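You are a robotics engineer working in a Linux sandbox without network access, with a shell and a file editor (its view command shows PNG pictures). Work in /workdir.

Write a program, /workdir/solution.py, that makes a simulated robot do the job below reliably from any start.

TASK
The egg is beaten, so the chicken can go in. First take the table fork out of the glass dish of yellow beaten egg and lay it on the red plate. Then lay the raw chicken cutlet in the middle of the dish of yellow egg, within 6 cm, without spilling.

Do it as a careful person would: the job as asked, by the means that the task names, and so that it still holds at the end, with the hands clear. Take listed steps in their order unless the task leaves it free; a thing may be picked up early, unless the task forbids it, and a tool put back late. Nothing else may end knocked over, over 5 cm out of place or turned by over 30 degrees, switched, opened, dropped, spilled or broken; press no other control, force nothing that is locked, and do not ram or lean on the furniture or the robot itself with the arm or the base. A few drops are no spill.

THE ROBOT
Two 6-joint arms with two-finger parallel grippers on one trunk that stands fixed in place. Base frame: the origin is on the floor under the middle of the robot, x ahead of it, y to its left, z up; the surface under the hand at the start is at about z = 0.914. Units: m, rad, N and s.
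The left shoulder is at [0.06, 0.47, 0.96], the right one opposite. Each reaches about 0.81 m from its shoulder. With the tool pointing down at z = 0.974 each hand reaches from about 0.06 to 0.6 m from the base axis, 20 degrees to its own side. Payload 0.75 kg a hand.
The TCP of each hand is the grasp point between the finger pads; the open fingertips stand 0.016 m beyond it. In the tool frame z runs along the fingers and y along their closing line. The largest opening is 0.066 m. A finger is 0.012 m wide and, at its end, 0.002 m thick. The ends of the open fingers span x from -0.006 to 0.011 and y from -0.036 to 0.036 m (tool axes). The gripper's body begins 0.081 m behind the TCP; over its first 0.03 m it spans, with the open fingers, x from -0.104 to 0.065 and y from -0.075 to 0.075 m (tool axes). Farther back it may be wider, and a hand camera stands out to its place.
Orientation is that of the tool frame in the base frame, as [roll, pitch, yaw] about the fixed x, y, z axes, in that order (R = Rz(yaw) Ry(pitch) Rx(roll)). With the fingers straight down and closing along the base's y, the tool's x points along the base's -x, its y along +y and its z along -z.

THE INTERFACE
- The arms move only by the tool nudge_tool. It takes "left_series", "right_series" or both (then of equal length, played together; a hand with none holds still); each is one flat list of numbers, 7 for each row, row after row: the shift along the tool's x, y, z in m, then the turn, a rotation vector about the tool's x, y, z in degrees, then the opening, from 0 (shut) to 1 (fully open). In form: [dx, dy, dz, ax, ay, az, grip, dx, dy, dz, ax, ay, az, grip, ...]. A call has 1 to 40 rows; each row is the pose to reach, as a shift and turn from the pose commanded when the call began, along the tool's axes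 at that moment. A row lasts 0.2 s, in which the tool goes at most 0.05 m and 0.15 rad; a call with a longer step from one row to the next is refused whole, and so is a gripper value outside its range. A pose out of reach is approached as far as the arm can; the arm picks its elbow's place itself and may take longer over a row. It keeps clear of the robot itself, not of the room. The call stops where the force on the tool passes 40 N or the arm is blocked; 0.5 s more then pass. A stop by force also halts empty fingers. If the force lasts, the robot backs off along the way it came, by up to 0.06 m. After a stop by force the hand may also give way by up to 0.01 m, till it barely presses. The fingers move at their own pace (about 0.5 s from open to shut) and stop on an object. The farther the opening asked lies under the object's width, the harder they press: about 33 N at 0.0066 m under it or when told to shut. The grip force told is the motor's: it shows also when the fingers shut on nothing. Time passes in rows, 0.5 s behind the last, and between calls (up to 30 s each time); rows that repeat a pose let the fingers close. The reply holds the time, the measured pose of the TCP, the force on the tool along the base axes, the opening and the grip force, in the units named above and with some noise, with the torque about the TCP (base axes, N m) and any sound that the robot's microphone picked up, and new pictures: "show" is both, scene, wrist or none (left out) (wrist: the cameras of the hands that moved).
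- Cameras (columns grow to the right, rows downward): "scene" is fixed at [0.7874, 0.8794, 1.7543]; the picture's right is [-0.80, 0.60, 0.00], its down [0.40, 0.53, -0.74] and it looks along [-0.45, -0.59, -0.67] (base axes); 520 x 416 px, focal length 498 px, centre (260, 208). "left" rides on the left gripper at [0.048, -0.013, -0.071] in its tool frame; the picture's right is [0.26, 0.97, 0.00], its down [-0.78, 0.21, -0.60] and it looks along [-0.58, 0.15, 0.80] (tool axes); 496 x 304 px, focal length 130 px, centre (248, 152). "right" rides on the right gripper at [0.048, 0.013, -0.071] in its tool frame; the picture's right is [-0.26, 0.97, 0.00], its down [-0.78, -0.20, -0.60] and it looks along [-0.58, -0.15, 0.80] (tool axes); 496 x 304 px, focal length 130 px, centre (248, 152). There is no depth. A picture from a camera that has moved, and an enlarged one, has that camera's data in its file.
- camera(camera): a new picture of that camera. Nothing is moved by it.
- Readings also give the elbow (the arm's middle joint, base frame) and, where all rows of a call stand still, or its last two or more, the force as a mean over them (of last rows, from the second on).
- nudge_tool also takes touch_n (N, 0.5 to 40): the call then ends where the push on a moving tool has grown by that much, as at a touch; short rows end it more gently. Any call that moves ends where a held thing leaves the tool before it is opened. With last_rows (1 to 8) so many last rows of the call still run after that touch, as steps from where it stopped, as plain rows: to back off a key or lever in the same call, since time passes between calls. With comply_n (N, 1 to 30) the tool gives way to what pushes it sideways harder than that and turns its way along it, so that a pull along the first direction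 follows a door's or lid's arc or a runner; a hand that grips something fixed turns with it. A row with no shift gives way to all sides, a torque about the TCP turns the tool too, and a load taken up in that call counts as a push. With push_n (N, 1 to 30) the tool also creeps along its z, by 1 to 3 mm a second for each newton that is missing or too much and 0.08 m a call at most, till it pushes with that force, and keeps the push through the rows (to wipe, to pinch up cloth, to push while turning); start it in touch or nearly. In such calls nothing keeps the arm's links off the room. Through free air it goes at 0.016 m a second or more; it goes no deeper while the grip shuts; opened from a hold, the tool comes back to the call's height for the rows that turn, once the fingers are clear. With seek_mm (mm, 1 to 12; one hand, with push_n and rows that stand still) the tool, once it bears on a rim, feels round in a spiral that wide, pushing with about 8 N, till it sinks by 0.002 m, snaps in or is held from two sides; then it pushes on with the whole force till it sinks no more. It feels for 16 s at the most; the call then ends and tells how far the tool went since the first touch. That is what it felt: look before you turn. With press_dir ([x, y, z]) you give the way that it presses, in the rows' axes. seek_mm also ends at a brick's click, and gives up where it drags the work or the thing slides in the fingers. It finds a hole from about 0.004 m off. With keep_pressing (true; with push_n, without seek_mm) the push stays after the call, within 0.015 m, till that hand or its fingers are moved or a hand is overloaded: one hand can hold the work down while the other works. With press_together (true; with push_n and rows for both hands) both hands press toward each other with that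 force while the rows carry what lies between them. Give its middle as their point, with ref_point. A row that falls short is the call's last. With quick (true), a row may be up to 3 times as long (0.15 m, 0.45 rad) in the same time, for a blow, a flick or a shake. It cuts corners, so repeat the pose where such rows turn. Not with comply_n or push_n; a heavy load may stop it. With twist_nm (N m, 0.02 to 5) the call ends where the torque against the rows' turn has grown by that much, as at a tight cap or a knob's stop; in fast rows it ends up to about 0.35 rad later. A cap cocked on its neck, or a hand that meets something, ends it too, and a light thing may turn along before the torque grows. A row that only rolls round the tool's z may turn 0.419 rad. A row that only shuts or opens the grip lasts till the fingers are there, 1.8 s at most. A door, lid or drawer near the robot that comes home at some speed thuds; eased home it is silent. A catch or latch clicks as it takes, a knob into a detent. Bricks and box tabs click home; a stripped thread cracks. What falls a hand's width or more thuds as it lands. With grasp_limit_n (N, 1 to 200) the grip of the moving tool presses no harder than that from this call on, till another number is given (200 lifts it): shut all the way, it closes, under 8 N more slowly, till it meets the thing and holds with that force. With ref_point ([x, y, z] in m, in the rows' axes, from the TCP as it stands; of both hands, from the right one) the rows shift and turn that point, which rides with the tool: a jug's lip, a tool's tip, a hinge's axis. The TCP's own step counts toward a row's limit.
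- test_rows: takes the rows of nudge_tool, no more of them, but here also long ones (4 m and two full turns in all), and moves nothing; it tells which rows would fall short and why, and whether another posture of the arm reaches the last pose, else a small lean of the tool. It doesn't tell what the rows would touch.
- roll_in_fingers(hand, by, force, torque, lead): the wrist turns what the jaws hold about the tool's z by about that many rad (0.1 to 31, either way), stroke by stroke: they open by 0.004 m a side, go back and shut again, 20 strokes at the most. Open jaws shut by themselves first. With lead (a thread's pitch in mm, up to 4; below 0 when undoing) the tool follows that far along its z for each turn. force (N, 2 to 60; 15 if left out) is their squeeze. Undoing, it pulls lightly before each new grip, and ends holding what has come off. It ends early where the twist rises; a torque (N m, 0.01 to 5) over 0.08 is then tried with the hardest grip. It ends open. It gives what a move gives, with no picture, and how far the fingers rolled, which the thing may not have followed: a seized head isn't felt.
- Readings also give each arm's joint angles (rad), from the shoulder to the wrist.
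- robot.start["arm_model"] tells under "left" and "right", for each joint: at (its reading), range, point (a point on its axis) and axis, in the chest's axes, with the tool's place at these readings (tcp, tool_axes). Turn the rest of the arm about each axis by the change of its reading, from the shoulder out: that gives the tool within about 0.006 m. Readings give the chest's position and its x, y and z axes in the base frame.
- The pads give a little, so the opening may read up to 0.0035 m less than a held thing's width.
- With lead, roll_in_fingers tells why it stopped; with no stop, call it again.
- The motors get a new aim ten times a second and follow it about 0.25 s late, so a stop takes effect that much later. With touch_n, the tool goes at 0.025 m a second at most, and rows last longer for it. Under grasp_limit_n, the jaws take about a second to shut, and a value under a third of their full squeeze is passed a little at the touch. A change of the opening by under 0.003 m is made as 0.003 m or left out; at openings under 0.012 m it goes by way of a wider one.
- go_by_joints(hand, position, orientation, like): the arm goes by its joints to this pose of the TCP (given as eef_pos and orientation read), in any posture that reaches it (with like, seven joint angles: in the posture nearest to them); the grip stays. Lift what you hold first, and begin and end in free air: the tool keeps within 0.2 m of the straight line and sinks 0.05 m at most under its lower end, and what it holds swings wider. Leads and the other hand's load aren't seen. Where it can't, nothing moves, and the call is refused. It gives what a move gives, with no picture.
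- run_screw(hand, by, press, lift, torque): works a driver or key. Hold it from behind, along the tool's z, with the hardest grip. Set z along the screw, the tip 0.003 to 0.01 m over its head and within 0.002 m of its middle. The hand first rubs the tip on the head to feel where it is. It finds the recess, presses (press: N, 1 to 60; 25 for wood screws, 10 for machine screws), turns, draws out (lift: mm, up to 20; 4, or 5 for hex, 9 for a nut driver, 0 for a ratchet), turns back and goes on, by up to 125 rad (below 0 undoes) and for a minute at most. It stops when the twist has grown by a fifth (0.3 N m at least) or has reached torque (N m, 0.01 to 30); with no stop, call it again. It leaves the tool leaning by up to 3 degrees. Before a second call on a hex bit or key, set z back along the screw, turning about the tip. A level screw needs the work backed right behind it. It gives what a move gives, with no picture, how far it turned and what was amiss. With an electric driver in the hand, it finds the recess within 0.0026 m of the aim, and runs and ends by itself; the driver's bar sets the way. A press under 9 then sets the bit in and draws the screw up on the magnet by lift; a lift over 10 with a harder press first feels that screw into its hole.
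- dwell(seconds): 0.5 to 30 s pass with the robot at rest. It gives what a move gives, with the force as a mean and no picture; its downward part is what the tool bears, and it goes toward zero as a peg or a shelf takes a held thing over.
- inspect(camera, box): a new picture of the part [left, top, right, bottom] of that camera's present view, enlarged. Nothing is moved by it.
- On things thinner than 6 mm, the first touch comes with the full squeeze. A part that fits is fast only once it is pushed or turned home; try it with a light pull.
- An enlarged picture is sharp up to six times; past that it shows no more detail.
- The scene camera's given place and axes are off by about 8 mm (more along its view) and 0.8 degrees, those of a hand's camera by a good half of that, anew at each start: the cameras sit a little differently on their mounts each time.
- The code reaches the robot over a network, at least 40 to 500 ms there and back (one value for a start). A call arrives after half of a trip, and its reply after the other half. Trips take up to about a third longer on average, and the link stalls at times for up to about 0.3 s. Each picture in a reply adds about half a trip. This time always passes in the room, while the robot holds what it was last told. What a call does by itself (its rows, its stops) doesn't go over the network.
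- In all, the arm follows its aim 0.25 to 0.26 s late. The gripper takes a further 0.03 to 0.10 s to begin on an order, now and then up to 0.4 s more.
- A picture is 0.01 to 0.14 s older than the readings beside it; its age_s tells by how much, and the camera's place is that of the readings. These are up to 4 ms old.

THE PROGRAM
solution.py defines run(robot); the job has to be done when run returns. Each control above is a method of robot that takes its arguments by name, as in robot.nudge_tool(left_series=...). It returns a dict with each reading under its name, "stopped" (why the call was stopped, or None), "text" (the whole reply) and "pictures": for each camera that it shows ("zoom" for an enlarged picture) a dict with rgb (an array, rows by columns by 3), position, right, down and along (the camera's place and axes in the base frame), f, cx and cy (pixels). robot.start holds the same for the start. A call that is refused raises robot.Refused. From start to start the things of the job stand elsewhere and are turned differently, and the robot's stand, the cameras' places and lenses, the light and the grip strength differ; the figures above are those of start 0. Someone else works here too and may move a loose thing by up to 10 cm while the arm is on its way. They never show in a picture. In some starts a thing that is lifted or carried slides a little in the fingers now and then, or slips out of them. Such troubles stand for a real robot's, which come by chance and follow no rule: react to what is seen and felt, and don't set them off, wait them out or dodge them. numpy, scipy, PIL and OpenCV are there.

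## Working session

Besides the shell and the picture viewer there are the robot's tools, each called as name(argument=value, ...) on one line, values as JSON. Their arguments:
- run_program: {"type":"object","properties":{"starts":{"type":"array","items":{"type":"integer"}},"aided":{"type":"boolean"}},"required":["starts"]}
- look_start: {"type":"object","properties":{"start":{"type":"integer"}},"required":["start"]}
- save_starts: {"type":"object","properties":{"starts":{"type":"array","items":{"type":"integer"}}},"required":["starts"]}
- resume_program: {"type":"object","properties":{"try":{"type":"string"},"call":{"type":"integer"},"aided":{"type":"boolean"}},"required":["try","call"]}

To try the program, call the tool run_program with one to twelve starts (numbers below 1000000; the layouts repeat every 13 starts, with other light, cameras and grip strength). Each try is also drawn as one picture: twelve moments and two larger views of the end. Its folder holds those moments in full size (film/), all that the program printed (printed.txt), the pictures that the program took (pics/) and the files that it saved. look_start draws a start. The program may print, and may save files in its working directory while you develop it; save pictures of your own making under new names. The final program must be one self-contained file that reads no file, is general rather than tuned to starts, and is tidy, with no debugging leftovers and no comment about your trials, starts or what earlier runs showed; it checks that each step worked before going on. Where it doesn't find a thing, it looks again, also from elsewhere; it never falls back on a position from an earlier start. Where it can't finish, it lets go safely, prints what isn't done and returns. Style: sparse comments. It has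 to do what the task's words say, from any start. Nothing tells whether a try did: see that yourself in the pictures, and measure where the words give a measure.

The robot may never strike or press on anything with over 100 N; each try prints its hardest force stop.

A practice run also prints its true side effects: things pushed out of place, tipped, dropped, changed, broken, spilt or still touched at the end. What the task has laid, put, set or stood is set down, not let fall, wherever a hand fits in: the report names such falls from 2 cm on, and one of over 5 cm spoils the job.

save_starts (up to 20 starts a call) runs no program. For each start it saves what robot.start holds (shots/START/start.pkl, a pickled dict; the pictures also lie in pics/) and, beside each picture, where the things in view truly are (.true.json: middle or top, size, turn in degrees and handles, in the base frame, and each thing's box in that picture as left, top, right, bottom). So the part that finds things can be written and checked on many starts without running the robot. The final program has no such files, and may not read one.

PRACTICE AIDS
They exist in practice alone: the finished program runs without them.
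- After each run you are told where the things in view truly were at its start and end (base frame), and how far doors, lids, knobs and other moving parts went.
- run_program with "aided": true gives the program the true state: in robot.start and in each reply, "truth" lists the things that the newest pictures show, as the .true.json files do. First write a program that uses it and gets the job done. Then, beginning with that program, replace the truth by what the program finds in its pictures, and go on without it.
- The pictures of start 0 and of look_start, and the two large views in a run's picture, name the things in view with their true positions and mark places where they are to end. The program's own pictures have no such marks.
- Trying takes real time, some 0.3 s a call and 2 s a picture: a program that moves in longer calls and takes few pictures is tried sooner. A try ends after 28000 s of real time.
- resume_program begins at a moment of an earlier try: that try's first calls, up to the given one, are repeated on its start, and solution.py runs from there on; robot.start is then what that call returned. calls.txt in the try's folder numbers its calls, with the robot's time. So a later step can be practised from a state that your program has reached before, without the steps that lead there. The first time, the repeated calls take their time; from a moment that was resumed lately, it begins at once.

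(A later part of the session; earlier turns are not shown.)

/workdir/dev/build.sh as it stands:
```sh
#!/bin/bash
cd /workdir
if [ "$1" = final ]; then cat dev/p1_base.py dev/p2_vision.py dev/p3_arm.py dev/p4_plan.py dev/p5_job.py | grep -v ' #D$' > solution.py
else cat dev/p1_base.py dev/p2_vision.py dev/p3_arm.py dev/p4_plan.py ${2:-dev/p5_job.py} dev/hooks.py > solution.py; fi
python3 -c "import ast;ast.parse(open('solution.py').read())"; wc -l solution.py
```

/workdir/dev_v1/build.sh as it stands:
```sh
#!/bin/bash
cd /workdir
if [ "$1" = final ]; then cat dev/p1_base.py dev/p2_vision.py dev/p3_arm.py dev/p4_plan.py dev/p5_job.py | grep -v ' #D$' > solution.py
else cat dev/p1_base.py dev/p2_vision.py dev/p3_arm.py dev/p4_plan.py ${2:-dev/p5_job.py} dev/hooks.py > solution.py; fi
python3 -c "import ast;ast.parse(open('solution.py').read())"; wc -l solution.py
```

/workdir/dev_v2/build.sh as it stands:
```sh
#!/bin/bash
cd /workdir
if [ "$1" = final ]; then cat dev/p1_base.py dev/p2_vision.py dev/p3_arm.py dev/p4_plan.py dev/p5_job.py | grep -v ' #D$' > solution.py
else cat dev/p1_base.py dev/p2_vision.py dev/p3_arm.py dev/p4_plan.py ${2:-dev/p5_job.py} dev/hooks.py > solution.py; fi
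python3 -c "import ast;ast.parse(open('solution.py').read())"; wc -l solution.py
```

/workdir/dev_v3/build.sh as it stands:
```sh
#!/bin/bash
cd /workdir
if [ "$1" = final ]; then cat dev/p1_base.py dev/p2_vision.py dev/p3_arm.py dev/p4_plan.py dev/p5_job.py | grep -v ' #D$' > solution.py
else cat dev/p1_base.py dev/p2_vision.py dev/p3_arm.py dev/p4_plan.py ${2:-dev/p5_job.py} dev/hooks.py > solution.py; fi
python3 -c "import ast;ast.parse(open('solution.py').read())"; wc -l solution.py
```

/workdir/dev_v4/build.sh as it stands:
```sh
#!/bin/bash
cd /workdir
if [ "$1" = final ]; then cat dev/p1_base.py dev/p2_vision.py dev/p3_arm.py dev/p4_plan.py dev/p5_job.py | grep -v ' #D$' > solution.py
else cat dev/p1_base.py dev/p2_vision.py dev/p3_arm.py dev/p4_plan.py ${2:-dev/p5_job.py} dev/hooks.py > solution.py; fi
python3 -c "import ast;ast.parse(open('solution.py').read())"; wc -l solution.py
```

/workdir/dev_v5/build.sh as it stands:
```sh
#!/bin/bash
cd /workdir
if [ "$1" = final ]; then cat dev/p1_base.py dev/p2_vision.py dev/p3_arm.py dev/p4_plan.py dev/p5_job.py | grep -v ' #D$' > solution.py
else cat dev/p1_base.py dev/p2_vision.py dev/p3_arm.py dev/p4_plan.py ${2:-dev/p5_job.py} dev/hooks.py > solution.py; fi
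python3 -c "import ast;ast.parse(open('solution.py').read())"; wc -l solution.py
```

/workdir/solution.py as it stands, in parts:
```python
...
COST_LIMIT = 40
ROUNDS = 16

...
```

View /workdir/view/a.png

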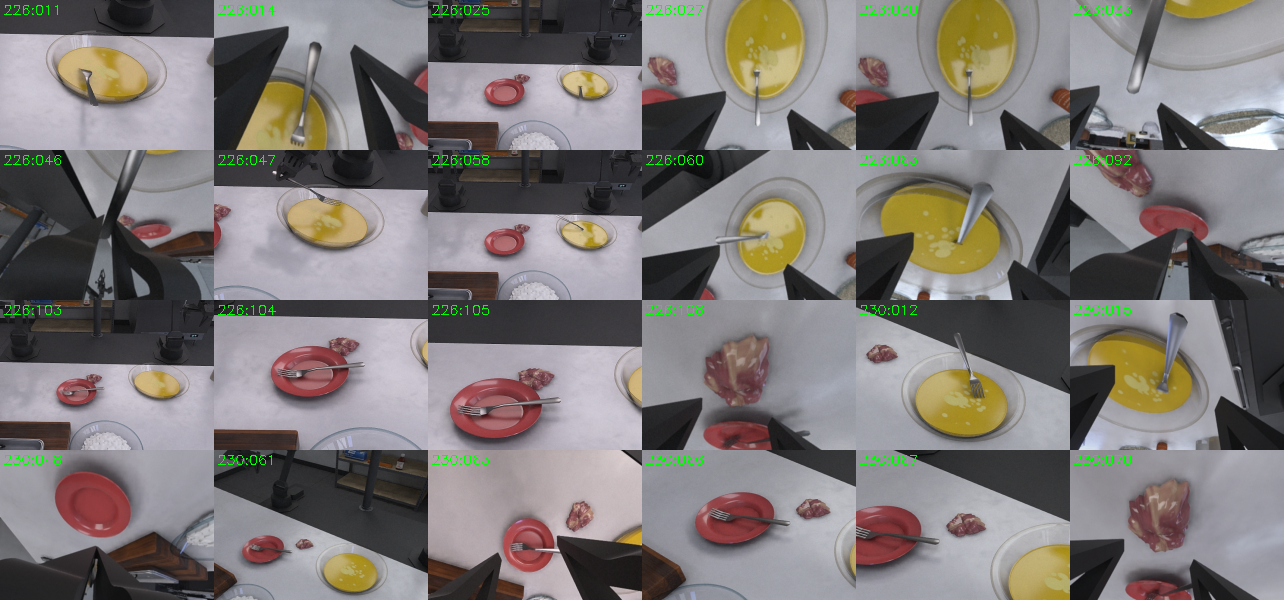

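run_program(starts=[234,235,236,237,238,239,240,241,243,244,245,246])

```text
start 234: the program ran to its end; ended at 805 s after 359 calls; force stops 0; side effects: none; picture: runs/040_start234/film.png
truly, at the start (base frame, m): table fork middle [0.438, 0.202, 0.963], turned 165.0 degrees; red side plate middle [0.49, -0.17, 0.928], turned -107.0 degrees; chicken cutlet middle [0.357, -0.05, 0.921]; egg pie dish middle [0.367, 0.265, 0.94], turned -161.0 degrees; nozzle cap middle [0.336, 0.552, 1.096], turned -80.0 degrees; oil squeeze bottle middle [0.336, 0.552, 1.0], turned -80.0 degrees; vinegar squeeze bottle middle [0.395, 0.56, 0.972], turned -80.0 degrees; cayenne jar lid middle [0.559, 0.516, 1.014], turned -38.0 degrees; lid middle [0.354, 0.626, 1.109], turned -90.0 degrees; cayenne pepper jar middle [0.559, 0.516, 0.966], turned -38.0 degrees; olive oil bottle middle [0.354, 0.626, 1.015], turned -90.0 degrees
truly, at the end (base frame, m): table fork middle [0.504, -0.177, 0.945], turned -71.0 degrees; red side plate middle [0.49, -0.17, 0.928], turned -106.0 degrees; chicken cutlet middle [0.282, -0.045, 0.921]; egg pie dish middle [0.365, 0.266, 0.94], turned -158.0 degrees; nozzle cap middle [0.336, 0.552, 1.096], turned -80.0 degrees; lid middle [0.354, 0.626, 1.109], turned -90.0 degrees; oil squeeze bottle middle [0.336, 0.552, 1.0], turned -80.0 degrees; olive oil bottle middle [0.354, 0.626, 1.015], turned -90.0 degrees; vinegar squeeze bottle middle [0.395, 0.56, 0.972], turned -80.0 degrees; cayenne jar lid middle [0.559, 0.516, 1.014], turned -38.0 degrees; cayenne pepper jar middle [0.559, 0.516, 0.966], turned -38.0 degrees
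truly, parts that move: utensil unit top drawer slides from 0 (shut) to 460 (open) mm: 0 at the start, 0 to 0 on the way, 0 at the end; dish cupboard left door turns from 0 (shut) to 105 (open) degrees: 0 at the start, 0 to 0 on the way, 0 at the end
Looking again: the cutlet is not between the fingers
Looking again: the cutlet is not between the fingers
Looking again: the cutlet is not between the fingers
Looking again: the cutlet is not between the fingers
Looking again: the cutlet is not between the fingers
Looking again: the cutlet is not between the fingers
Looking again: the cutlet is not between the fingers
Looking again: the cutlet is not between the fingers
Looking again: the cutlet is not between the fingers
Looking again: the cutlet is not between the fingers
Looking again: the cutlet is not between the fingers
Looking again: the cutlet is not between the fingers
Looking again: the cutlet is not between the fingers
Looking again: the cutlet is not between the fingers
Not done: the cutlet is not known to lie in the middle of the egg.

start 235: the program ran to its end; ended at 123 s after 61 calls; force stops 0; side effects: none; picture: runs/040_start235/film.png
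truly, at the start (base frame, m): table fork middle [0.412, 0.394, 0.963], turned -92.0 degrees; red side plate middle [0.499, 0.004, 0.928], turned -2.0 degrees; chicken cutlet middle [0.357, 0.0, 0.921]; egg pie dish middle [0.366, 0.312, 0.94], turned -58.0 degrees; nozzle cap middle [0.336, 0.602, 1.096], turned -80.0 degrees; nozzle cap middle [0.395, 0.61, 1.041], turned -80.0 degrees; oil squeeze bottle middle [0.336, 0.602, 1.0], turned -80.0 degrees; lid middle [0.354, 0.676, 1.109], turned -90.0 degrees; vinegar squeeze bottle middle [0.395, 0.61, 0.972], turned -80.0 degrees; cayenne jar lid middle [0.559, 0.566, 1.014], turned -38.0 degrees; olive oil bottle middle [0.354, 0.676, 1.015], turned -90.0 degrees; cayenne pepper jar middle [0.559, 0.566, 0.966], turned -38.0 degrees
truly, at the end (base frame, m): table fork middle [0.483, 0.03, 0.948], turned -47.0 degrees; red side plate middle [0.499, 0.004, 0.928], turned -2.0 degrees; chicken cutlet middle [0.373, 0.306, 0.926]; egg pie dish middle [0.366, 0.312, 0.94], turned -58.0 degrees; nozzle cap middle [0.336, 0.602, 1.096], turned -80.0 degrees; lid middle [0.354, 0.676, 1.109], turned -90.0 degrees; oil squeeze bottle middle [0.336, 0.602, 1.0], turned -80.0 degrees; nozzle cap middle [0.395, 0.61, 1.041], turned -80.0 degrees; olive oil bottle middle [0.354, 0.676, 1.015], turned -90.0 degrees; vinegar squeeze bottle middle [0.395, 0.61, 0.972], turned -80.0 degrees; cayenne jar lid middle [0.559, 0.566, 1.014], turned -38.0 degrees; cayenne pepper jar middle [0.559, 0.566, 0.966], turned -38.0 degrees
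truly, parts that move: utensil unit top drawer slides from 0 (shut) to 460 (open) mm: 0 at the start, 0 to 0 on the way, 0 at the end

start 236: the program ran to its end; ended at 156 s after 70 calls; force stops 0; side effects: none; picture: runs/040_start236/film.png
truly, at the start (base frame, m): table fork middle [0.399, 0.265, 0.963], turned 146.0 degrees; red side plate middle [0.496, -0.026, 0.928], turned -143.0 degrees; chicken cutlet middle [0.357, 0.05, 0.921]; egg pie dish middle [0.353, 0.347, 0.94], turned -180.0 degrees; nozzle cap middle [0.336, 0.652, 1.096], turned -80.0 degrees; nozzle cap middle [0.395, 0.66, 1.041], turned -80.0 degrees; oil squeeze bottle middle [0.336, 0.652, 1.0], turned -80.0 degrees; vinegar squeeze bottle middle [0.395, 0.66, 0.972], turned -80.0 degrees; lid middle [0.354, 0.726, 1.109], turned -90.0 degrees; olive oil bottle middle [0.354, 0.726, 1.015], turned -90.0 degrees
truly, at the end (base frame, m): table fork middle [0.507, -0.02, 0.947], turned -59.0 degrees; red side plate middle [0.5, -0.025, 0.928], turned -136.0 degrees; chicken cutlet middle [0.351, 0.338, 0.926]; egg pie dish middle [0.353, 0.347, 0.94], turned 180.0 degrees; nozzle cap middle [0.336, 0.652, 1.096], turned -80.0 degrees; oil squeeze bottle middle [0.336, 0.652, 1.0], turned -80.0 degrees; nozzle cap middle [0.395, 0.66, 1.041], turned -80.0 degrees; lid middle [0.354, 0.726, 1.109], turned -90.0 degrees; vinegar squeeze bottle middle [0.395, 0.66, 0.972], turned -80.0 degrees; olive oil bottle middle [0.354, 0.726, 1.015], turned -90.0 degrees

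start 237: the program ran to its end; ended at 185 s after 97 calls; force stops 0; side effects: none; picture: runs/040_start237/film.png
truly, at the start (base frame, m): table fork middle [0.39, 0.37, 0.963], turned -53.0 degrees; red side plate middle [0.511, -0.052, 0.928], turned -22.0 degrees; chicken cutlet middle [0.357, 0.0, 0.921]; egg pie dish middle [0.406, 0.277, 0.94], turned -19.0 degrees; nozzle cap middle [0.336, 0.602, 1.096], turned -80.0 degrees; oil squeeze bottle middle [0.336, 0.602, 1.0], turned -80.0 degrees; nozzle cap middle [0.395, 0.61, 1.041], turned -80.0 degrees
truly, at the end (base frame, m): table fork middle [0.494, -0.027, 0.936], turned -61.0 degrees; red side plate middle [0.511, -0.052, 0.928], turned -22.0 degrees; chicken cutlet middle [0.409, 0.277, 0.926]; egg pie dish middle [0.402, 0.277, 0.94], turned -17.0 degrees; nozzle cap middle [0.336, 0.602, 1.096], turned -80.0 degrees; oil squeeze bottle middle [0.336, 0.602, 1.0], turned -80.0 degrees; nozzle cap middle [0.395, 0.61, 1.041], turned -80.0 degrees; olive oil bottle middle [0.354, 0.676, 1.015], turned -90.0 degrees; vinegar squeeze bottle middle [0.395, 0.61, 0.972], turned -80.0 degrees
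truly, parts that move: utensil unit top drawer slides from 0 (shut) to 460 (open) mm: 0 at the start, 0 to 0 on the way, 0 at the end

start 238: the program ran to its end; ended at 131 s after 65 calls; force stops 0; side effects: none; picture: runs/040_start238/film.png
truly, at the start (base frame, m): table fork middle [0.303, 0.27, 0.963], turned -10.0 degrees; red side plate middle [0.53, -0.151, 0.928], turned 95.0 degrees; chicken cutlet middle [0.357, 0.0, 0.921]; egg pie dish middle [0.378, 0.213, 0.94], turned 23.0 degrees
truly, at the end (base frame, m): table fork middle [0.514, -0.12, 0.947], turned -60.0 degrees; red side plate middle [0.53, -0.151, 0.928], turned 95.0 degrees; chicken cutlet middle [0.383, 0.209, 0.926]; egg pie dish middle [0.378, 0.213, 0.94], turned 23.0 degrees; nozzle cap middle [0.336, 0.602, 1.096], turned -80.0 degrees; oil squeeze bottle middle [0.336, 0.602, 1.0], turned -80.0 degrees; lid middle [0.354, 0.676, 1.109], turned -90.0 degrees; nozzle cap middle [0.395, 0.61, 1.041], turned -80.0 degrees; olive oil bottle middle [0.354, 0.676, 1.015], turned -90.0 degrees; vinegar squeeze bottle middle [0.395, 0.61, 0.972], turned -80.0 degrees; cayenne jar lid middle [0.56, 0.566, 1.014], turned -38.0 degrees; cayenne pepper jar middle [0.56, 0.566, 0.966], turned -38.0 degrees
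truly, parts that move: utensil unit top drawer slides from 0 (shut) to 460 (open) mm: 0 at the start, 0 to 0 on the way, 0 at the end

start 239: the program ran to its end; ended at 167 s after 85 calls; force stops 0; side effects: none; picture: runs/040_start239/film.png
truly, at the start (base frame, m): table fork middle [0.524, 0.251, 0.963], turned 175.0 degrees; red side plate middle [0.523, -0.074, 0.928], turned -127.0 degrees; chicken cutlet middle [0.407, 0.0, 0.921]; egg pie dish middle [0.444, 0.301, 0.94], turned -151.0 degrees; nozzle cap middle [0.386, 0.602, 1.096], turned -80.0 degrees; oil squeeze bottle middle [0.386, 0.602, 1.0], turned -80.0 degrees
truly, at the end (base frame, m): table fork middle [0.516, -0.031, 0.945], turned -83.0 degrees; red side plate middle [0.523, -0.074, 0.928], turned -127.0 degrees; chicken cutlet middle [0.446, 0.299, 0.926]; egg pie dish middle [0.444, 0.301, 0.94], turned -151.0 degrees; nozzle cap middle [0.386, 0.602, 1.096], turned -80.0 degrees; oil squeeze bottle middle [0.386, 0.602, 1.0], turned -80.0 degrees; olive oil bottle middle [0.404, 0.676, 1.015], turned -90.0 degrees; vinegar squeeze bottle middle [0.445, 0.61, 0.972], turned -80.0 degrees; cayenne jar lid middle [0.609, 0.566, 1.014], turned -38.0 degrees; cayenne pepper jar middle [0.609, 0.566, 0.966], turned -38.0 degrees
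truly, parts that move: utensil unit top drawer slides from 0 (shut) to 460 (open) mm: 0 at the start, 0 to 0 on the way, 0 at the end

start 240: the program ran to its end; ended at 138 s after 65 calls; force stops 0; side effects: none; picture: runs/040_start240/film.png
truly, at the start (base frame, m): table fork middle [0.336, 0.395, 0.963], turned -20.0 degrees; red side plate middle [0.479, -0.101, 0.928], turned -144.0 degrees; chicken cutlet middle [0.357, 0.0, 0.921]; egg pie dish middle [0.401, 0.326, 0.94], turned 14.0 degrees; nozzle cap middle [0.336, 0.602, 1.096], turned -80.0 degrees; oil squeeze bottle middle [0.336, 0.602, 1.0], turned -80.0 degrees; vinegar squeeze bottle middle [0.395, 0.61, 0.972], turned -80.0 degrees; olive oil bottle middle [0.354, 0.676, 1.015], turned -90.0 degrees
truly, at the end (base frame, m): table fork middle [0.476, -0.069, 0.948], turned -76.0 degrees; red side plate middle [0.479, -0.101, 0.928], turned -144.0 degrees; chicken cutlet middle [0.404, 0.323, 0.926]; egg pie dish middle [0.401, 0.326, 0.94], turned 14.0 degrees; nozzle cap middle [0.336, 0.602, 1.096], turned -80.0 degrees; oil squeeze bottle middle [0.336, 0.602, 1.0], turned -80.0 degrees; olive oil bottle middle [0.354, 0.676, 1.015], turned -90.0 degrees; vinegar squeeze bottle middle [0.395, 0.61, 0.972], turned -80.0 degrees

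start 241: the program ran to its end; ended at 113 s after 65 calls; force stops 0; side effects: none; picture: runs/040_start241/film.png
truly, at the start (base frame, m): table fork middle [0.354, 0.284, 0.963], turned 49.0 degrees; red side plate middle [0.539, -0.006, 0.928], turned 97.0 degrees; chicken cutlet middle [0.357, 0.05, 0.921]; egg pie dish middle [0.442, 0.319, 0.94], turned 83.0 degrees; nozzle cap middle [0.336, 0.652, 1.096], turned -80.0 degrees; nozzle cap middle [0.395, 0.66, 1.041], turned -80.0 degrees; oil squeeze bottle middle [0.336, 0.652, 1.0], turned -80.0 degrees; vinegar squeeze bottle middle [0.395, 0.66, 0.972], turned -80.0 degrees; cayenne jar lid middle [0.559, 0.616, 1.014], turned -38.0 degrees
truly, at the end (base frame, m): table fork middle [0.521, 0.02, 0.948], turned -52.0 degrees; red side plate middle [0.539, -0.006, 0.928], turned 97.0 degrees; chicken cutlet middle [0.441, 0.314, 0.926]; egg pie dish middle [0.442, 0.319, 0.94], turned 83.0 degrees; nozzle cap middle [0.336, 0.652, 1.096], turned -80.0 degrees; oil squeeze bottle middle [0.336, 0.652, 1.0], turned -80.0 degrees; nozzle cap middle [0.395, 0.66, 1.041], turned -80.0 degrees; vinegar squeeze bottle middle [0.395, 0.66, 0.972], turned -80.0 degrees; olive oil bottle middle [0.354, 0.726, 1.015], turned -90.0 degrees; cayenne jar lid middle [0.559, 0.616, 1.014], turned -38.0 degrees; cayenne pepper jar middle [0.559, 0.616, 0.966], turned -38.0 degrees
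truly, parts that move: utensil unit top drawer slides from 0 (shut) to 460 (open) mm: 0 at the start, 0 to 0 on the way, 0 at the end

start 243: the program ran to its end; ended at 128 s after 64 calls; force stops 0; side effects: none; picture: runs/040_start243/film.png
truly, at the start (base frame, m): table fork middle [0.304, 0.172, 0.963], turned 48.0 degrees; red side plate middle [0.496, -0.171, 0.928], turned 92.0 degrees; chicken cutlet middle [0.357, -0.05, 0.921]; egg pie dish middle [0.392, 0.206, 0.94], turned 82.0 degrees; nozzle cap middle [0.336, 0.552, 1.096], turned -80.0 degrees; oil squeeze bottle middle [0.336, 0.552, 1.0], turned -80.0 degrees; nozzle cap middle [0.395, 0.56, 1.041], turned -80.0 degrees; vinegar squeeze bottle middle [0.395, 0.56, 0.972], turned -80.0 degrees; cayenne jar lid middle [0.559, 0.516, 1.014], turned -38.0 degrees
truly, at the end (base frame, m): table fork middle [0.484, -0.14, 0.947], turned -70.0 degrees; red side plate middle [0.496, -0.171, 0.928], turned 92.0 degrees; chicken cutlet middle [0.397, 0.205, 0.926]; egg pie dish middle [0.392, 0.206, 0.94], turned 82.0 degrees; nozzle cap middle [0.336, 0.552, 1.096], turned -80.0 degrees; lid middle [0.354, 0.626, 1.109], turned -90.0 degrees; oil squeeze bottle middle [0.336, 0.552, 1.0], turned -80.0 degrees; nozzle cap middle [0.395, 0.56, 1.041], turned -80.0 degrees; olive oil bottle middle [0.354, 0.626, 1.015], turned -90.0 degrees; vinegar squeeze bottle middle [0.395, 0.56, 0.972], turned -80.0 degrees; cayenne jar lid middle [0.559, 0.516, 1.014], turned -38.0 degrees; cayenne pepper jar middle [0.559, 0.516, 0.966], turned -38.0 degrees
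truly, parts that move: utensil unit top drawer slides from 0 (shut) to 460 (open) mm: 0 at the start, 0 to 0 on the way, 0 at the end

start 244: the program ran to its end; ended at 171 s after 90 calls; force stops 0; side effects: none; picture: runs/040_start244/film.png
truly, at the start (base frame, m): table fork middle [0.53, 0.344, 0.963], turned -140.0 degrees; red side plate middle [0.555, -0.075, 0.928], turned -49.0 degrees; chicken cutlet middle [0.407, 0.0, 0.921]; egg pie dish middle [0.438, 0.323, 0.94], turned -107.0 degrees; lid middle [0.404, 0.676, 1.109], turned -90.0 degrees; olive oil bottle middle [0.404, 0.676, 1.015], turned -90.0 degrees; nozzle cap middle [0.386, 0.602, 1.096], turned -80.0 degrees; oil squeeze bottle middle [0.386, 0.602, 1.0], turned -80.0 degrees; nozzle cap middle [0.445, 0.61, 1.041], turned -80.0 degrees; vinegar squeeze bottle middle [0.445, 0.61, 0.972], turned -80.0 degrees; cayenne jar lid middle [0.61, 0.566, 1.014], turned -38.0 degrees; cayenne pepper jar middle [0.61, 0.566, 0.966], turned -38.0 degrees
truly, at the end (base frame, m): table fork middle [0.537, -0.047, 0.947], turned -59.0 degrees; red side plate middle [0.555, -0.075, 0.928], turned -49.0 degrees; chicken cutlet middle [0.44, 0.322, 0.926]; egg pie dish middle [0.438, 0.323, 0.94], turned -107.0 degrees; nozzle cap middle [0.386, 0.602, 1.096], turned -80.0 degrees; oil squeeze bottle middle [0.386, 0.602, 1.0], turned -80.0 degrees; lid middle [0.404, 0.676, 1.109], turned -90.0 degrees; nozzle cap middle [0.445, 0.61, 1.041], turned -80.0 degrees; olive oil bottle middle [0.404, 0.676, 1.015], turned -90.0 degrees; vinegar squeeze bottle middle [0.445, 0.61, 0.972], turned -80.0 degrees; cayenne jar lid middle [0.61, 0.566, 1.014], turned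 -38.0 degrees; cayenne pepper jar middle [0.61, 0.566, 0.966], turned -38.0 degrees
truly, parts that move: utensil unit top drawer slides from 0 (shut) to 460 (open) mm: 0 at the start, 0 to 0 on the way, 0 at the end

start 245: the program ran to its end; ended at 203 s after 87 calls; force stops 0; side effects: none; picture: runs/040_start245/film.png
truly, at the start (base frame, m): table fork middle [0.495, 0.185, 0.963], turned -173.0 degrees; red side plate middle [0.503, -0.162, 0.928], turned 12.0 degrees; chicken cutlet middle [0.357, -0.05, 0.921]; egg pie dish middle [0.406, 0.217, 0.94], turned -139.0 degrees; lid middle [0.354, 0.626, 1.109], turned -90.0 degrees; olive oil bottle middle [0.354, 0.626, 1.015], turned -90.0 degrees; nozzle cap middle [0.336, 0.552, 1.096], turned -80.0 degrees; nozzle cap middle [0.395, 0.56, 1.041], turned -80.0 degrees; oil squeeze bottle middle [0.336, 0.552, 1.0], turned -80.0 degrees; vinegar squeeze bottle middle [0.395, 0.56, 0.972], turned -80.0 degrees; cayenne jar lid middle [0.559, 0.516, 1.014], turned -38.0 degrees; cayenne pepper jar middle [0.559, 0.516, 0.966], turned -38.0 degrees
truly, at the end (base frame, m): table fork middle [0.49, -0.136, 0.948], turned -59.0 degrees; red side plate middle [0.503, -0.162, 0.928], turned 12.0 degrees; chicken cutlet middle [0.409, 0.216, 0.926]; egg pie dish middle [0.406, 0.217, 0.94], turned -139.0 degrees; nozzle cap middle [0.336, 0.552, 1.096], turned -80.0 degrees; lid middle [0.354, 0.626, 1.109], turned -90.0 degrees; oil squeeze bottle middle [0.336, 0.552, 1.0], turned -80.0 degrees; nozzle cap middle [0.395, 0.56, 1.041], turned -80.0 degrees; olive oil bottle middle [0.354, 0.626, 1.015], turned -90.0 degrees; vinegar squeeze bottle middle [0.395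, 0.56, 0.972], turned -80.0 degrees; cayenne jar lid middle [0.559, 0.516, 1.014], turned -38.0 degrees; cayenne pepper jar middle [0.559, 0.516, 0.966], turned -38.0 degrees

start 246: the program ran to its end; ended at 142 s after 67 calls; force stops 0; side effects: none; picture: runs/040_start246/film.png
truly, at the start (base frame, m): table fork middle [0.496, 0.433, 0.963], turned -107.0 degrees; red side plate middle [0.514, -0.068, 0.928], turned -36.0 degrees; chicken cutlet middle [0.357, 0.05, 0.921]; egg pie dish middle [0.43, 0.365, 0.94], turned -73.0 degrees; lid middle [0.354, 0.726, 1.109], turned -90.0 degrees; nozzle cap middle [0.336, 0.652, 1.096], turned -80.0 degrees; olive oil bottle middle [0.354, 0.726, 1.015], turned -90.0 degrees; oil squeeze bottle middle [0.336, 0.652, 1.0], turned -80.0 degrees; nozzle cap middle [0.395, 0.66, 1.041], turned -80.0 degrees; vinegar squeeze bottle middle [0.395, 0.66, 0.972], turned -80.0 degrees; cayenne jar lid middle [0.56, 0.616, 1.014], turned -38.0 degrees; cayenne pepper jar middle [0.56, 0.616, 0.966], turned -38.0 degrees
truly, at the end (base frame, m): table fork middle [0.5, -0.037, 0.947], turned -61.0 degrees; red side plate middle [0.514, -0.068, 0.928], turned -36.0 degrees; chicken cutlet middle [0.435, 0.365, 0.926]; egg pie dish middle [0.43, 0.365, 0.94], turned -73.0 degrees; nozzle cap middle [0.336, 0.652, 1.096], turned -80.0 degrees; oil squeeze bottle middle [0.336, 0.652, 1.0], turned -80.0 degrees; nozzle cap middle [0.395, 0.66, 1.041], turned -80.0 degrees; lid middle [0.354, 0.726, 1.109], turned -90.0 degrees; vinegar squeeze bottle middle [0.395, 0.66, 0.972], turned -80.0 degrees; olive oil bottle middle [0.354, 0.726, 1.015], turned -90.0 degrees; cayenne jar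 lid middle [0.56, 0.616, 1.014], turned -38.0 degrees; cayenne pepper jar middle [0.56, 0.616, 0.966], turned -38.0 degrees
truly, parts that move: utensil unit top drawer slides from 0 (shut) to 460 (open) mm: 0 at the start, 0 to 0 on the way, 0 at the end
```

View /workdir/runs/040_start234/film.png

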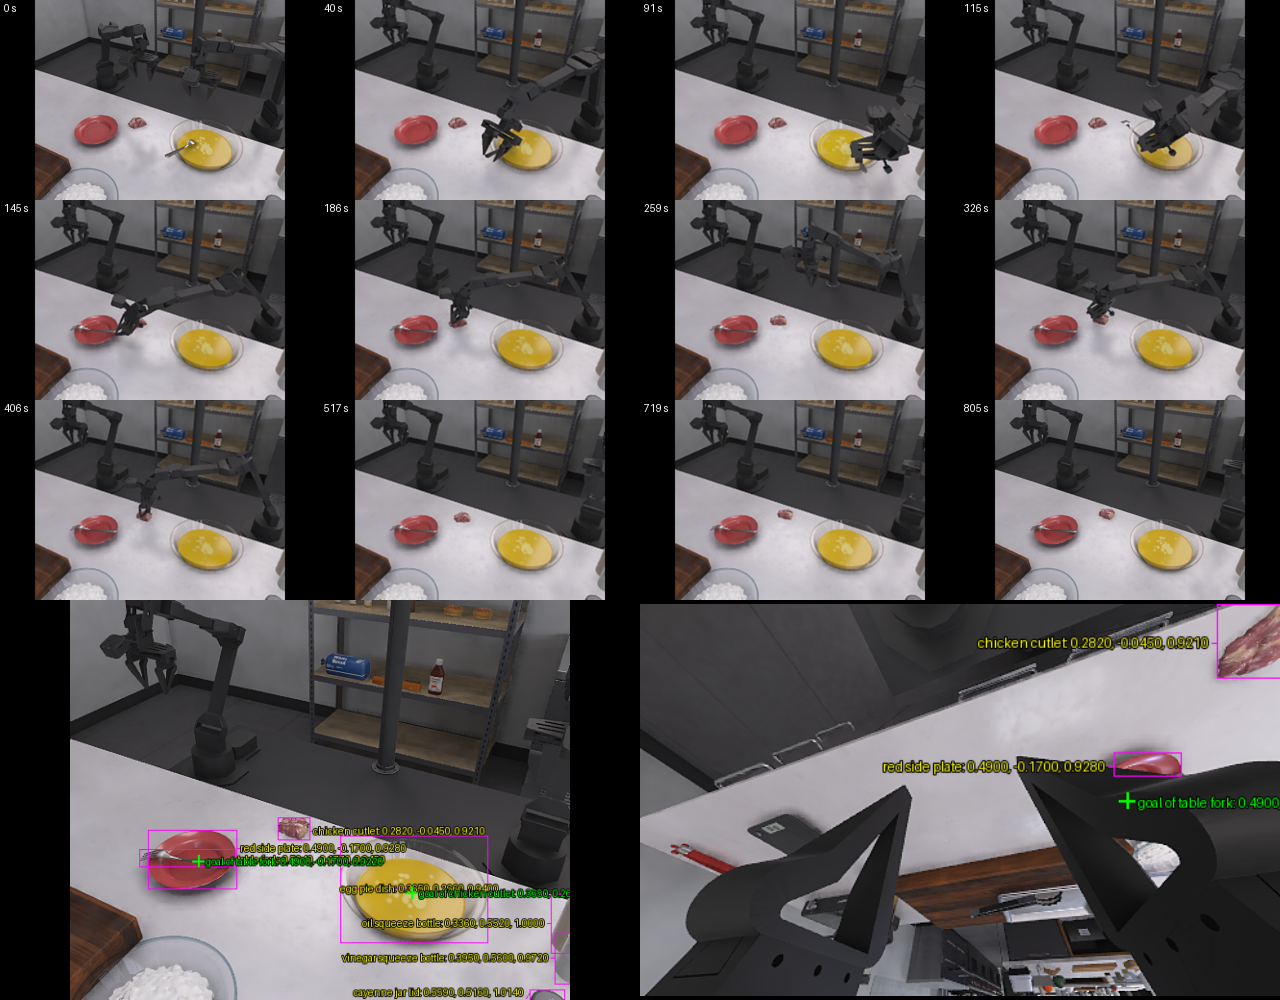

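```bash
cd /workdir && ls runs/040_start234/pics/*zoom.png | xargs -n1 basename | cut -c1-3 | tr '\n' ' '; echo; awk '$1>=85 && $1<=150 {printf "%s:%s:%s ", $1,$2,substr($4,1,3)}' runs/040_start234/calls.txt
```

```text
004 006 007 009 011 014 028 029 041 043 046 077 092 093 094 098 115 116 117 121 124 140 143 146 150 166 167 168 172 187 188 189 193 208 211 214 217 233 234 235 238 253 254 255 259 274 276 279 282 297 298 299 303 318 319 320 323 338 340 343 346 361 362 363 367 370 385 386 387 390 393 
85:179.7:nud 86:183.9:nud 87:186.0:nud 88:187.8:nud 89:189.4:nud 90:191.3:nud 91:196.9:nud 92:197.3:ins 93:198.3:ins 94:203.0:ins 95:207.9:nud 96:209.2:nud 97:209.5:ins 98:211.1:nud 99:212.5:nud 100:212.9:ins 101:214.7:nud 102:216.2:nud 103:217.7:nud 104:219.2:nud 105:221.2:nud 106:222.3:nud 107:225.7:nud 108:230.0:nud 109:231.3:nud 110:232.6:nud 111:233.8:nud 112:235.6:nud 113:241.3:nud 114:241.7:ins 115:245.7:nud 116:246.1:ins 117:253.8:nud 118:258.5:nud 119:258.9:ins 120:261.6:nud 121:262.7:nud 122:263.1:ins 123:264.9:nud 124:266.5:nud 125:267.9:nud 126:269.4:nud 127:271.7:nud 128:272.8:nud 129:276.8:nud 130:283.8:nud 131:285.0:nud 132:286.3:nud 133:287.6:nud 134:289.5:nud 135:295.1:nud 136:295.5:ins 137:296.4:ins 138:301.0:ins 139:306.7:nud 140:307.9:nud 141:308.4:ins 142:310.3:nud 143:311.8:nud 144:313.3:nud 145:314.8:nud 146:316.9:nud 147:318.0:nud 148:322.1:nud 149:326.2:nud 150:327.5:nud 
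```

```bash
cd /workdir && cp solution.py /workdir/dev_v5/final_v5.py && dev/build.sh && sed -i 's/^ROUNDS = 16/ROUNDS = 6/' solution.py && grep -n '^ROUNDS' solution.py
```

```text
1421 solution.py
46:ROUNDS = 6
```

run_program(starts=[234], aided=true)

```text
start 234: the program ran to its end; ended at 331 s after 158 calls; force stops 0; side effects: none; picture: runs/041_start234/film.png
truly, at the start (base frame, m): table fork middle [0.438, 0.202, 0.963], turned 165.0 degrees; red side plate middle [0.49, -0.17, 0.928], turned -107.0 degrees; chicken cutlet middle [0.357, -0.05, 0.921]; egg pie dish middle [0.367, 0.265, 0.94], turned -161.0 degrees; nozzle cap middle [0.336, 0.552, 1.096], turned -80.0 degrees; oil squeeze bottle middle [0.336, 0.552, 1.0], turned -80.0 degrees; vinegar squeeze bottle middle [0.395, 0.56, 0.972], turned -80.0 degrees; cayenne jar lid middle [0.559, 0.516, 1.014], turned -38.0 degrees; lid middle [0.354, 0.626, 1.109], turned -90.0 degrees; cayenne pepper jar middle [0.559, 0.516, 0.966], turned -38.0 degrees; olive oil bottle middle [0.354, 0.626, 1.015], turned -90.0 degrees
truly, at the end (base frame, m): table fork middle [0.504, -0.176, 0.945], turned -70.0 degrees; red side plate middle [0.49, -0.17, 0.928], turned -107.0 degrees; chicken cutlet middle [0.328, -0.045, 0.921]; egg pie dish middle [0.365, 0.266, 0.94], turned -158.0 degrees; nozzle cap middle [0.336, 0.552, 1.096], turned -80.0 degrees; lid middle [0.354, 0.626, 1.109], turned -90.0 degrees; oil squeeze bottle middle [0.336, 0.552, 1.0], turned -80.0 degrees; olive oil bottle middle [0.354, 0.626, 1.015], turned -90.0 degrees; vinegar squeeze bottle middle [0.395, 0.56, 0.972], turned -80.0 degrees; cayenne jar lid middle [0.559, 0.516,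 1.014], turned -38.0 degrees; cayenne pepper jar middle [0.559, 0.516, 0.966], turned -38.0 degrees
truly, parts that move: utensil unit top drawer slides from 0 (shut) to 460 (open) mm: 0 at the start, 0 to 0 on the way, 0 at the end
Looking again: the cutlet is not between the fingers
Looking again: the cutlet is not between the fingers
Looking again: the cutlet is not between the fingers
Looking again: the cutlet is not between the fingers
Not done: the cutlet is not known to lie in the middle of the egg.
```

```bash
cd /workdir && cp dev_v5/final_v5.py solution.py; grep -v 'scene$\|survey\|find_fork\|plan 0' runs/041_start234/dbg.txt | sed 's/| fork[^F]*//' | cut -c1-140 | head -60; python3 - <<'EOF'
import pickle
L=pickle.load(open('/workdir/runs/041_start234/log.pkl','rb'))
for n,name,a,d in L:
    if name=='nudge_tool' and 80<=n<=112 and 'left_series' in a: print(n,d['left_eef_pos'],d['left_opening'],d['left_grasp_force'],d['left_force'],a.get('grasp_limit_n',''))
EOF
```

```text
[6 14s] sight dish True dish_err [ 2. -6.] left tilt [ 1.2 -2. ] mm 0.90
[11 33s] sight dish False dish_err [ 2. -6.] left tilt [ 1.2 -2. ] mm 0.90
[11 33s] sight_fork [0.4366 0.2019 0.9571 2.9046 0.3663 0.1427] 0.70 seen 1.00 
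[14 39s] at grasp [0.5049 0.1854 0.9833] [0.5047 0.1855 0.9805] F [0.6, -1.3, 6.4]
[15 42s] shut 0.0121 
[18 46s] lay [0.4117 0.3292 0.9583 3.6652 0.3165 0.    ] 7.8
[21 52s] sight dish False dish_err [ 2. -6.] left tilt [ 1.2 -2. ] mm 0.90
[22 52s] lay [0.4123 0.3293 0.9583 3.6652 0.3165 0.    ] 6.7
[26 59s] at lay [0.4742 0.365  0.9849] [0.4745 0.3643 0.9823] 0.0127 F [1.2, 1.2, 3.2]
[34 77s] sight dish True dish_err [4. 3.] left tilt [ 3.3 -2.1] mm 0.90
[36 88s] sight dish True dish_err [5. 4.] left tilt [ 3.5 -0.5] mm 0.90
[36 88s] sight_fork [ 0.4062  0.3229  0.955   3.6632  0.3058 -0.1443] 0.72 seen 1.00 
[42 98s] at grasp [0.4719 0.3607 0.982 ] [0.4754 0.3604 0.9818] F [16.2, -0.9, 17.5]
[43 100s] shut 0.0158 
[46 105s] lay [ 0.4837 -0.1446  0.9479  5.0615  0.0404  0.    ] 1.4
[63 130s] sight plate True plate_err [2. 2.] left tilt [ 2.2 -0.7] mm 0.90
[63 130s] lay [ 0.4816 -0.1395  0.9479  5.0615  0.0404  0.    ] -0.2
[70 141s] at lay [ 0.4542 -0.0642  0.958 ] [ 0.4686 -0.0696  0.9592] 0.0166 F [8.3, -10.4, 0.1]
[78 152s] find_cutlet cutlet_err [ 3. -8.]
[78 152s] cutlet plan left 1.5 [-50.  -0. -30.  -0.]
[81 165s] sight_cutlet cutlet_err [-2. -0.]
[81 165s] cutlet plan left 0.8 [-50.   0. -25.   0.]
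[87 174s] at cutlet [ 0.3458 -0.0427  0.9316] [ 0.3591 -0.0527  0.9392] F [5.8, -10.0, 3.3]
[89 179s] fold 0.0338 0.1 [ 0.3743 -0.0614  0.9441]
[90 183s] TROUBLE the cutlet is not between the fingers
[98 194s] find_cutlet cutlet_err [ 2. -8.]
[98 194s] cutlet plan left 1.5 [-65.   0. -25.   0.]
[101 206s] sight_cutlet cutlet_err [-3. -2.]
[101 206s] cutlet plan left 0.8 [-65.   0. -25.   0.]
[107 215s] at cutlet [ 0.3415 -0.0439  0.9316] [ 0.357  -0.0551  0.9379] F [9.1, -16.3, 4.3]
[109 220s] fold 0.0331 0.1 [ 0.3718 -0.0631  0.9435]
[110 225s] TROUBLE the cutlet is not between the fingers
[118 240s] sight plate True plate_err [ 3. -1.] right tilt [ 3.2 -1.3] mm 0.81
[121 253s] find_cutlet cutlet_err [-12.   3.]
[121 253s] cutlet plan left 0.9 [-55.   0. -25.  -0.]
[124 257s] sight_cutlet cutlet_err [-5.  0.]
[124 257s] cutlet plan left 0.9 [-50.   0. -25.   0.]
[130 266s] at cutlet [ 0.3281 -0.0471  0.9316] [ 0.3437 -0.0571  0.9349] F [5.7, -11.8, 2.8]
[132 271s] fold 0.0343 0.0 [ 0.3583 -0.0671  0.9406]
[133 275s] TROUBLE the cutlet is not between the fingers
[141 289s] find_cutlet cutlet_err [ 1. -8.]
[141 289s] cutlet plan left 1.4 [270.   0. -25.   0.]
[144 301s] sight_cutlet cutlet_err [-3. -3.]
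[144 301s] cutlet plan left 1.0 [270.   0. -25.   0.]
[150 310s] at cutlet [ 0.3321 -0.0465  0.9316] [ 0.3476 -0.0578  0.9417] F [7.3, -11.5, 4.2]
[152 315s] fold 0.0334 0.0 [ 0.3621 -0.0664  0.9474]
[153 319s] TROUBLE the cutlet is not between the fingers
80 [0.3648, -0.0575, 0.9696] 0.0656 0.1 [11.5, -21.3, 1.4] 
82 [0.3567, -0.0521, 0.9674] 0.0656 0.0 [3.3, -9.0, 2.1] 
83 [0.3569, -0.0535, 0.9643] 0.0656 0.1 [5.2, -11.5, 3.2] 
84 [0.358, -0.052, 0.9595] 0.0656 0.1 [6.7, -13.9, 4.2] 
85 [0.3585, -0.0517, 0.9565] 0.0656 0.1 [7.3, -14.0, 3.7] 
86 [0.3591, -0.0527, 0.9392] 0.0656 0.2 [5.8, -10.0, 3.3] 
88 [0.3717, -0.0605, 0.9436] 0.0656 0.0 [-9.7, 18.6, -2.7] 
89 [0.3743, -0.0614, 0.9441] 0.0338 0.1 [-5.6, 11.1, -1.5] 12
90 [0.3744, -0.0614, 0.9439] 0.0 17.0 [-6.2, 9.8, -0.3] 6
91 [0.3744, -0.0614, 0.9439] 0.016 0.0 [-6.2, 10.7, -1.5] 
92 [0.3744, -0.0614, 0.9438] 0.046 0.1 [-5.8, 10.6, -1.4] 
93 [0.3744, -0.0615, 0.9438] 0.066 0.0 [-7.5, 11.3, -1.9] 
94 [0.3823, -0.0709, 1.0353] 0.066 0.1 [-13.0, 23.1, -8.9] 
95 [0.2175, 0.4528, 1.1656] 0.066 0.1 [5.8, -2.8, 4.9] 
99 [0.3659, -0.0585, 0.9746] 0.066 0.0 [-11.4, 19.1, -4.1] 
100 [0.3595, -0.0588, 0.969] 0.066 0.1 [14.9, -22.5, 2.6] 
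102 [0.3557, -0.052, 0.9505] 0.066 0.0 [12.1, -20.6, 1.0] 
103 [0.3555, -0.0534, 0.9503] 0.066 0.0 [9.1, -15.3, -0.8] 
104 [0.3556, -0.0531, 0.9471] 0.066 0.0 [11.3, -20.0, 0.9] 
105 [0.3549, -0.053, 0.9461] 0.066 0.0 [11.6, -19.1, 1.6] 
106 [0.357, -0.0551, 0.9379] 0.066 0.0 [9.1, -16.3, 4.3] 
108 [0.3693, -0.0625, 0.9434] 0.066 0.0 [-10.4, 18.2, -1.9] 
109 [0.3718, -0.0631, 0.9435] 0.0331 0.1 [-5.3, 9.5, -0.9] 12
110 [0.3719, -0.0632, 0.9435] 0.0 25.2 [-5.4, 8.9, -1.0] 6
111 [0.3724, -0.0632, 0.9435] 0.0158 0.0 [-6.2, 9.8, 0.0] 
112 [0.3725, -0.0633, 0.9436] 0.0458 0.1 [-5.3, 9.8, 0.5] 
```

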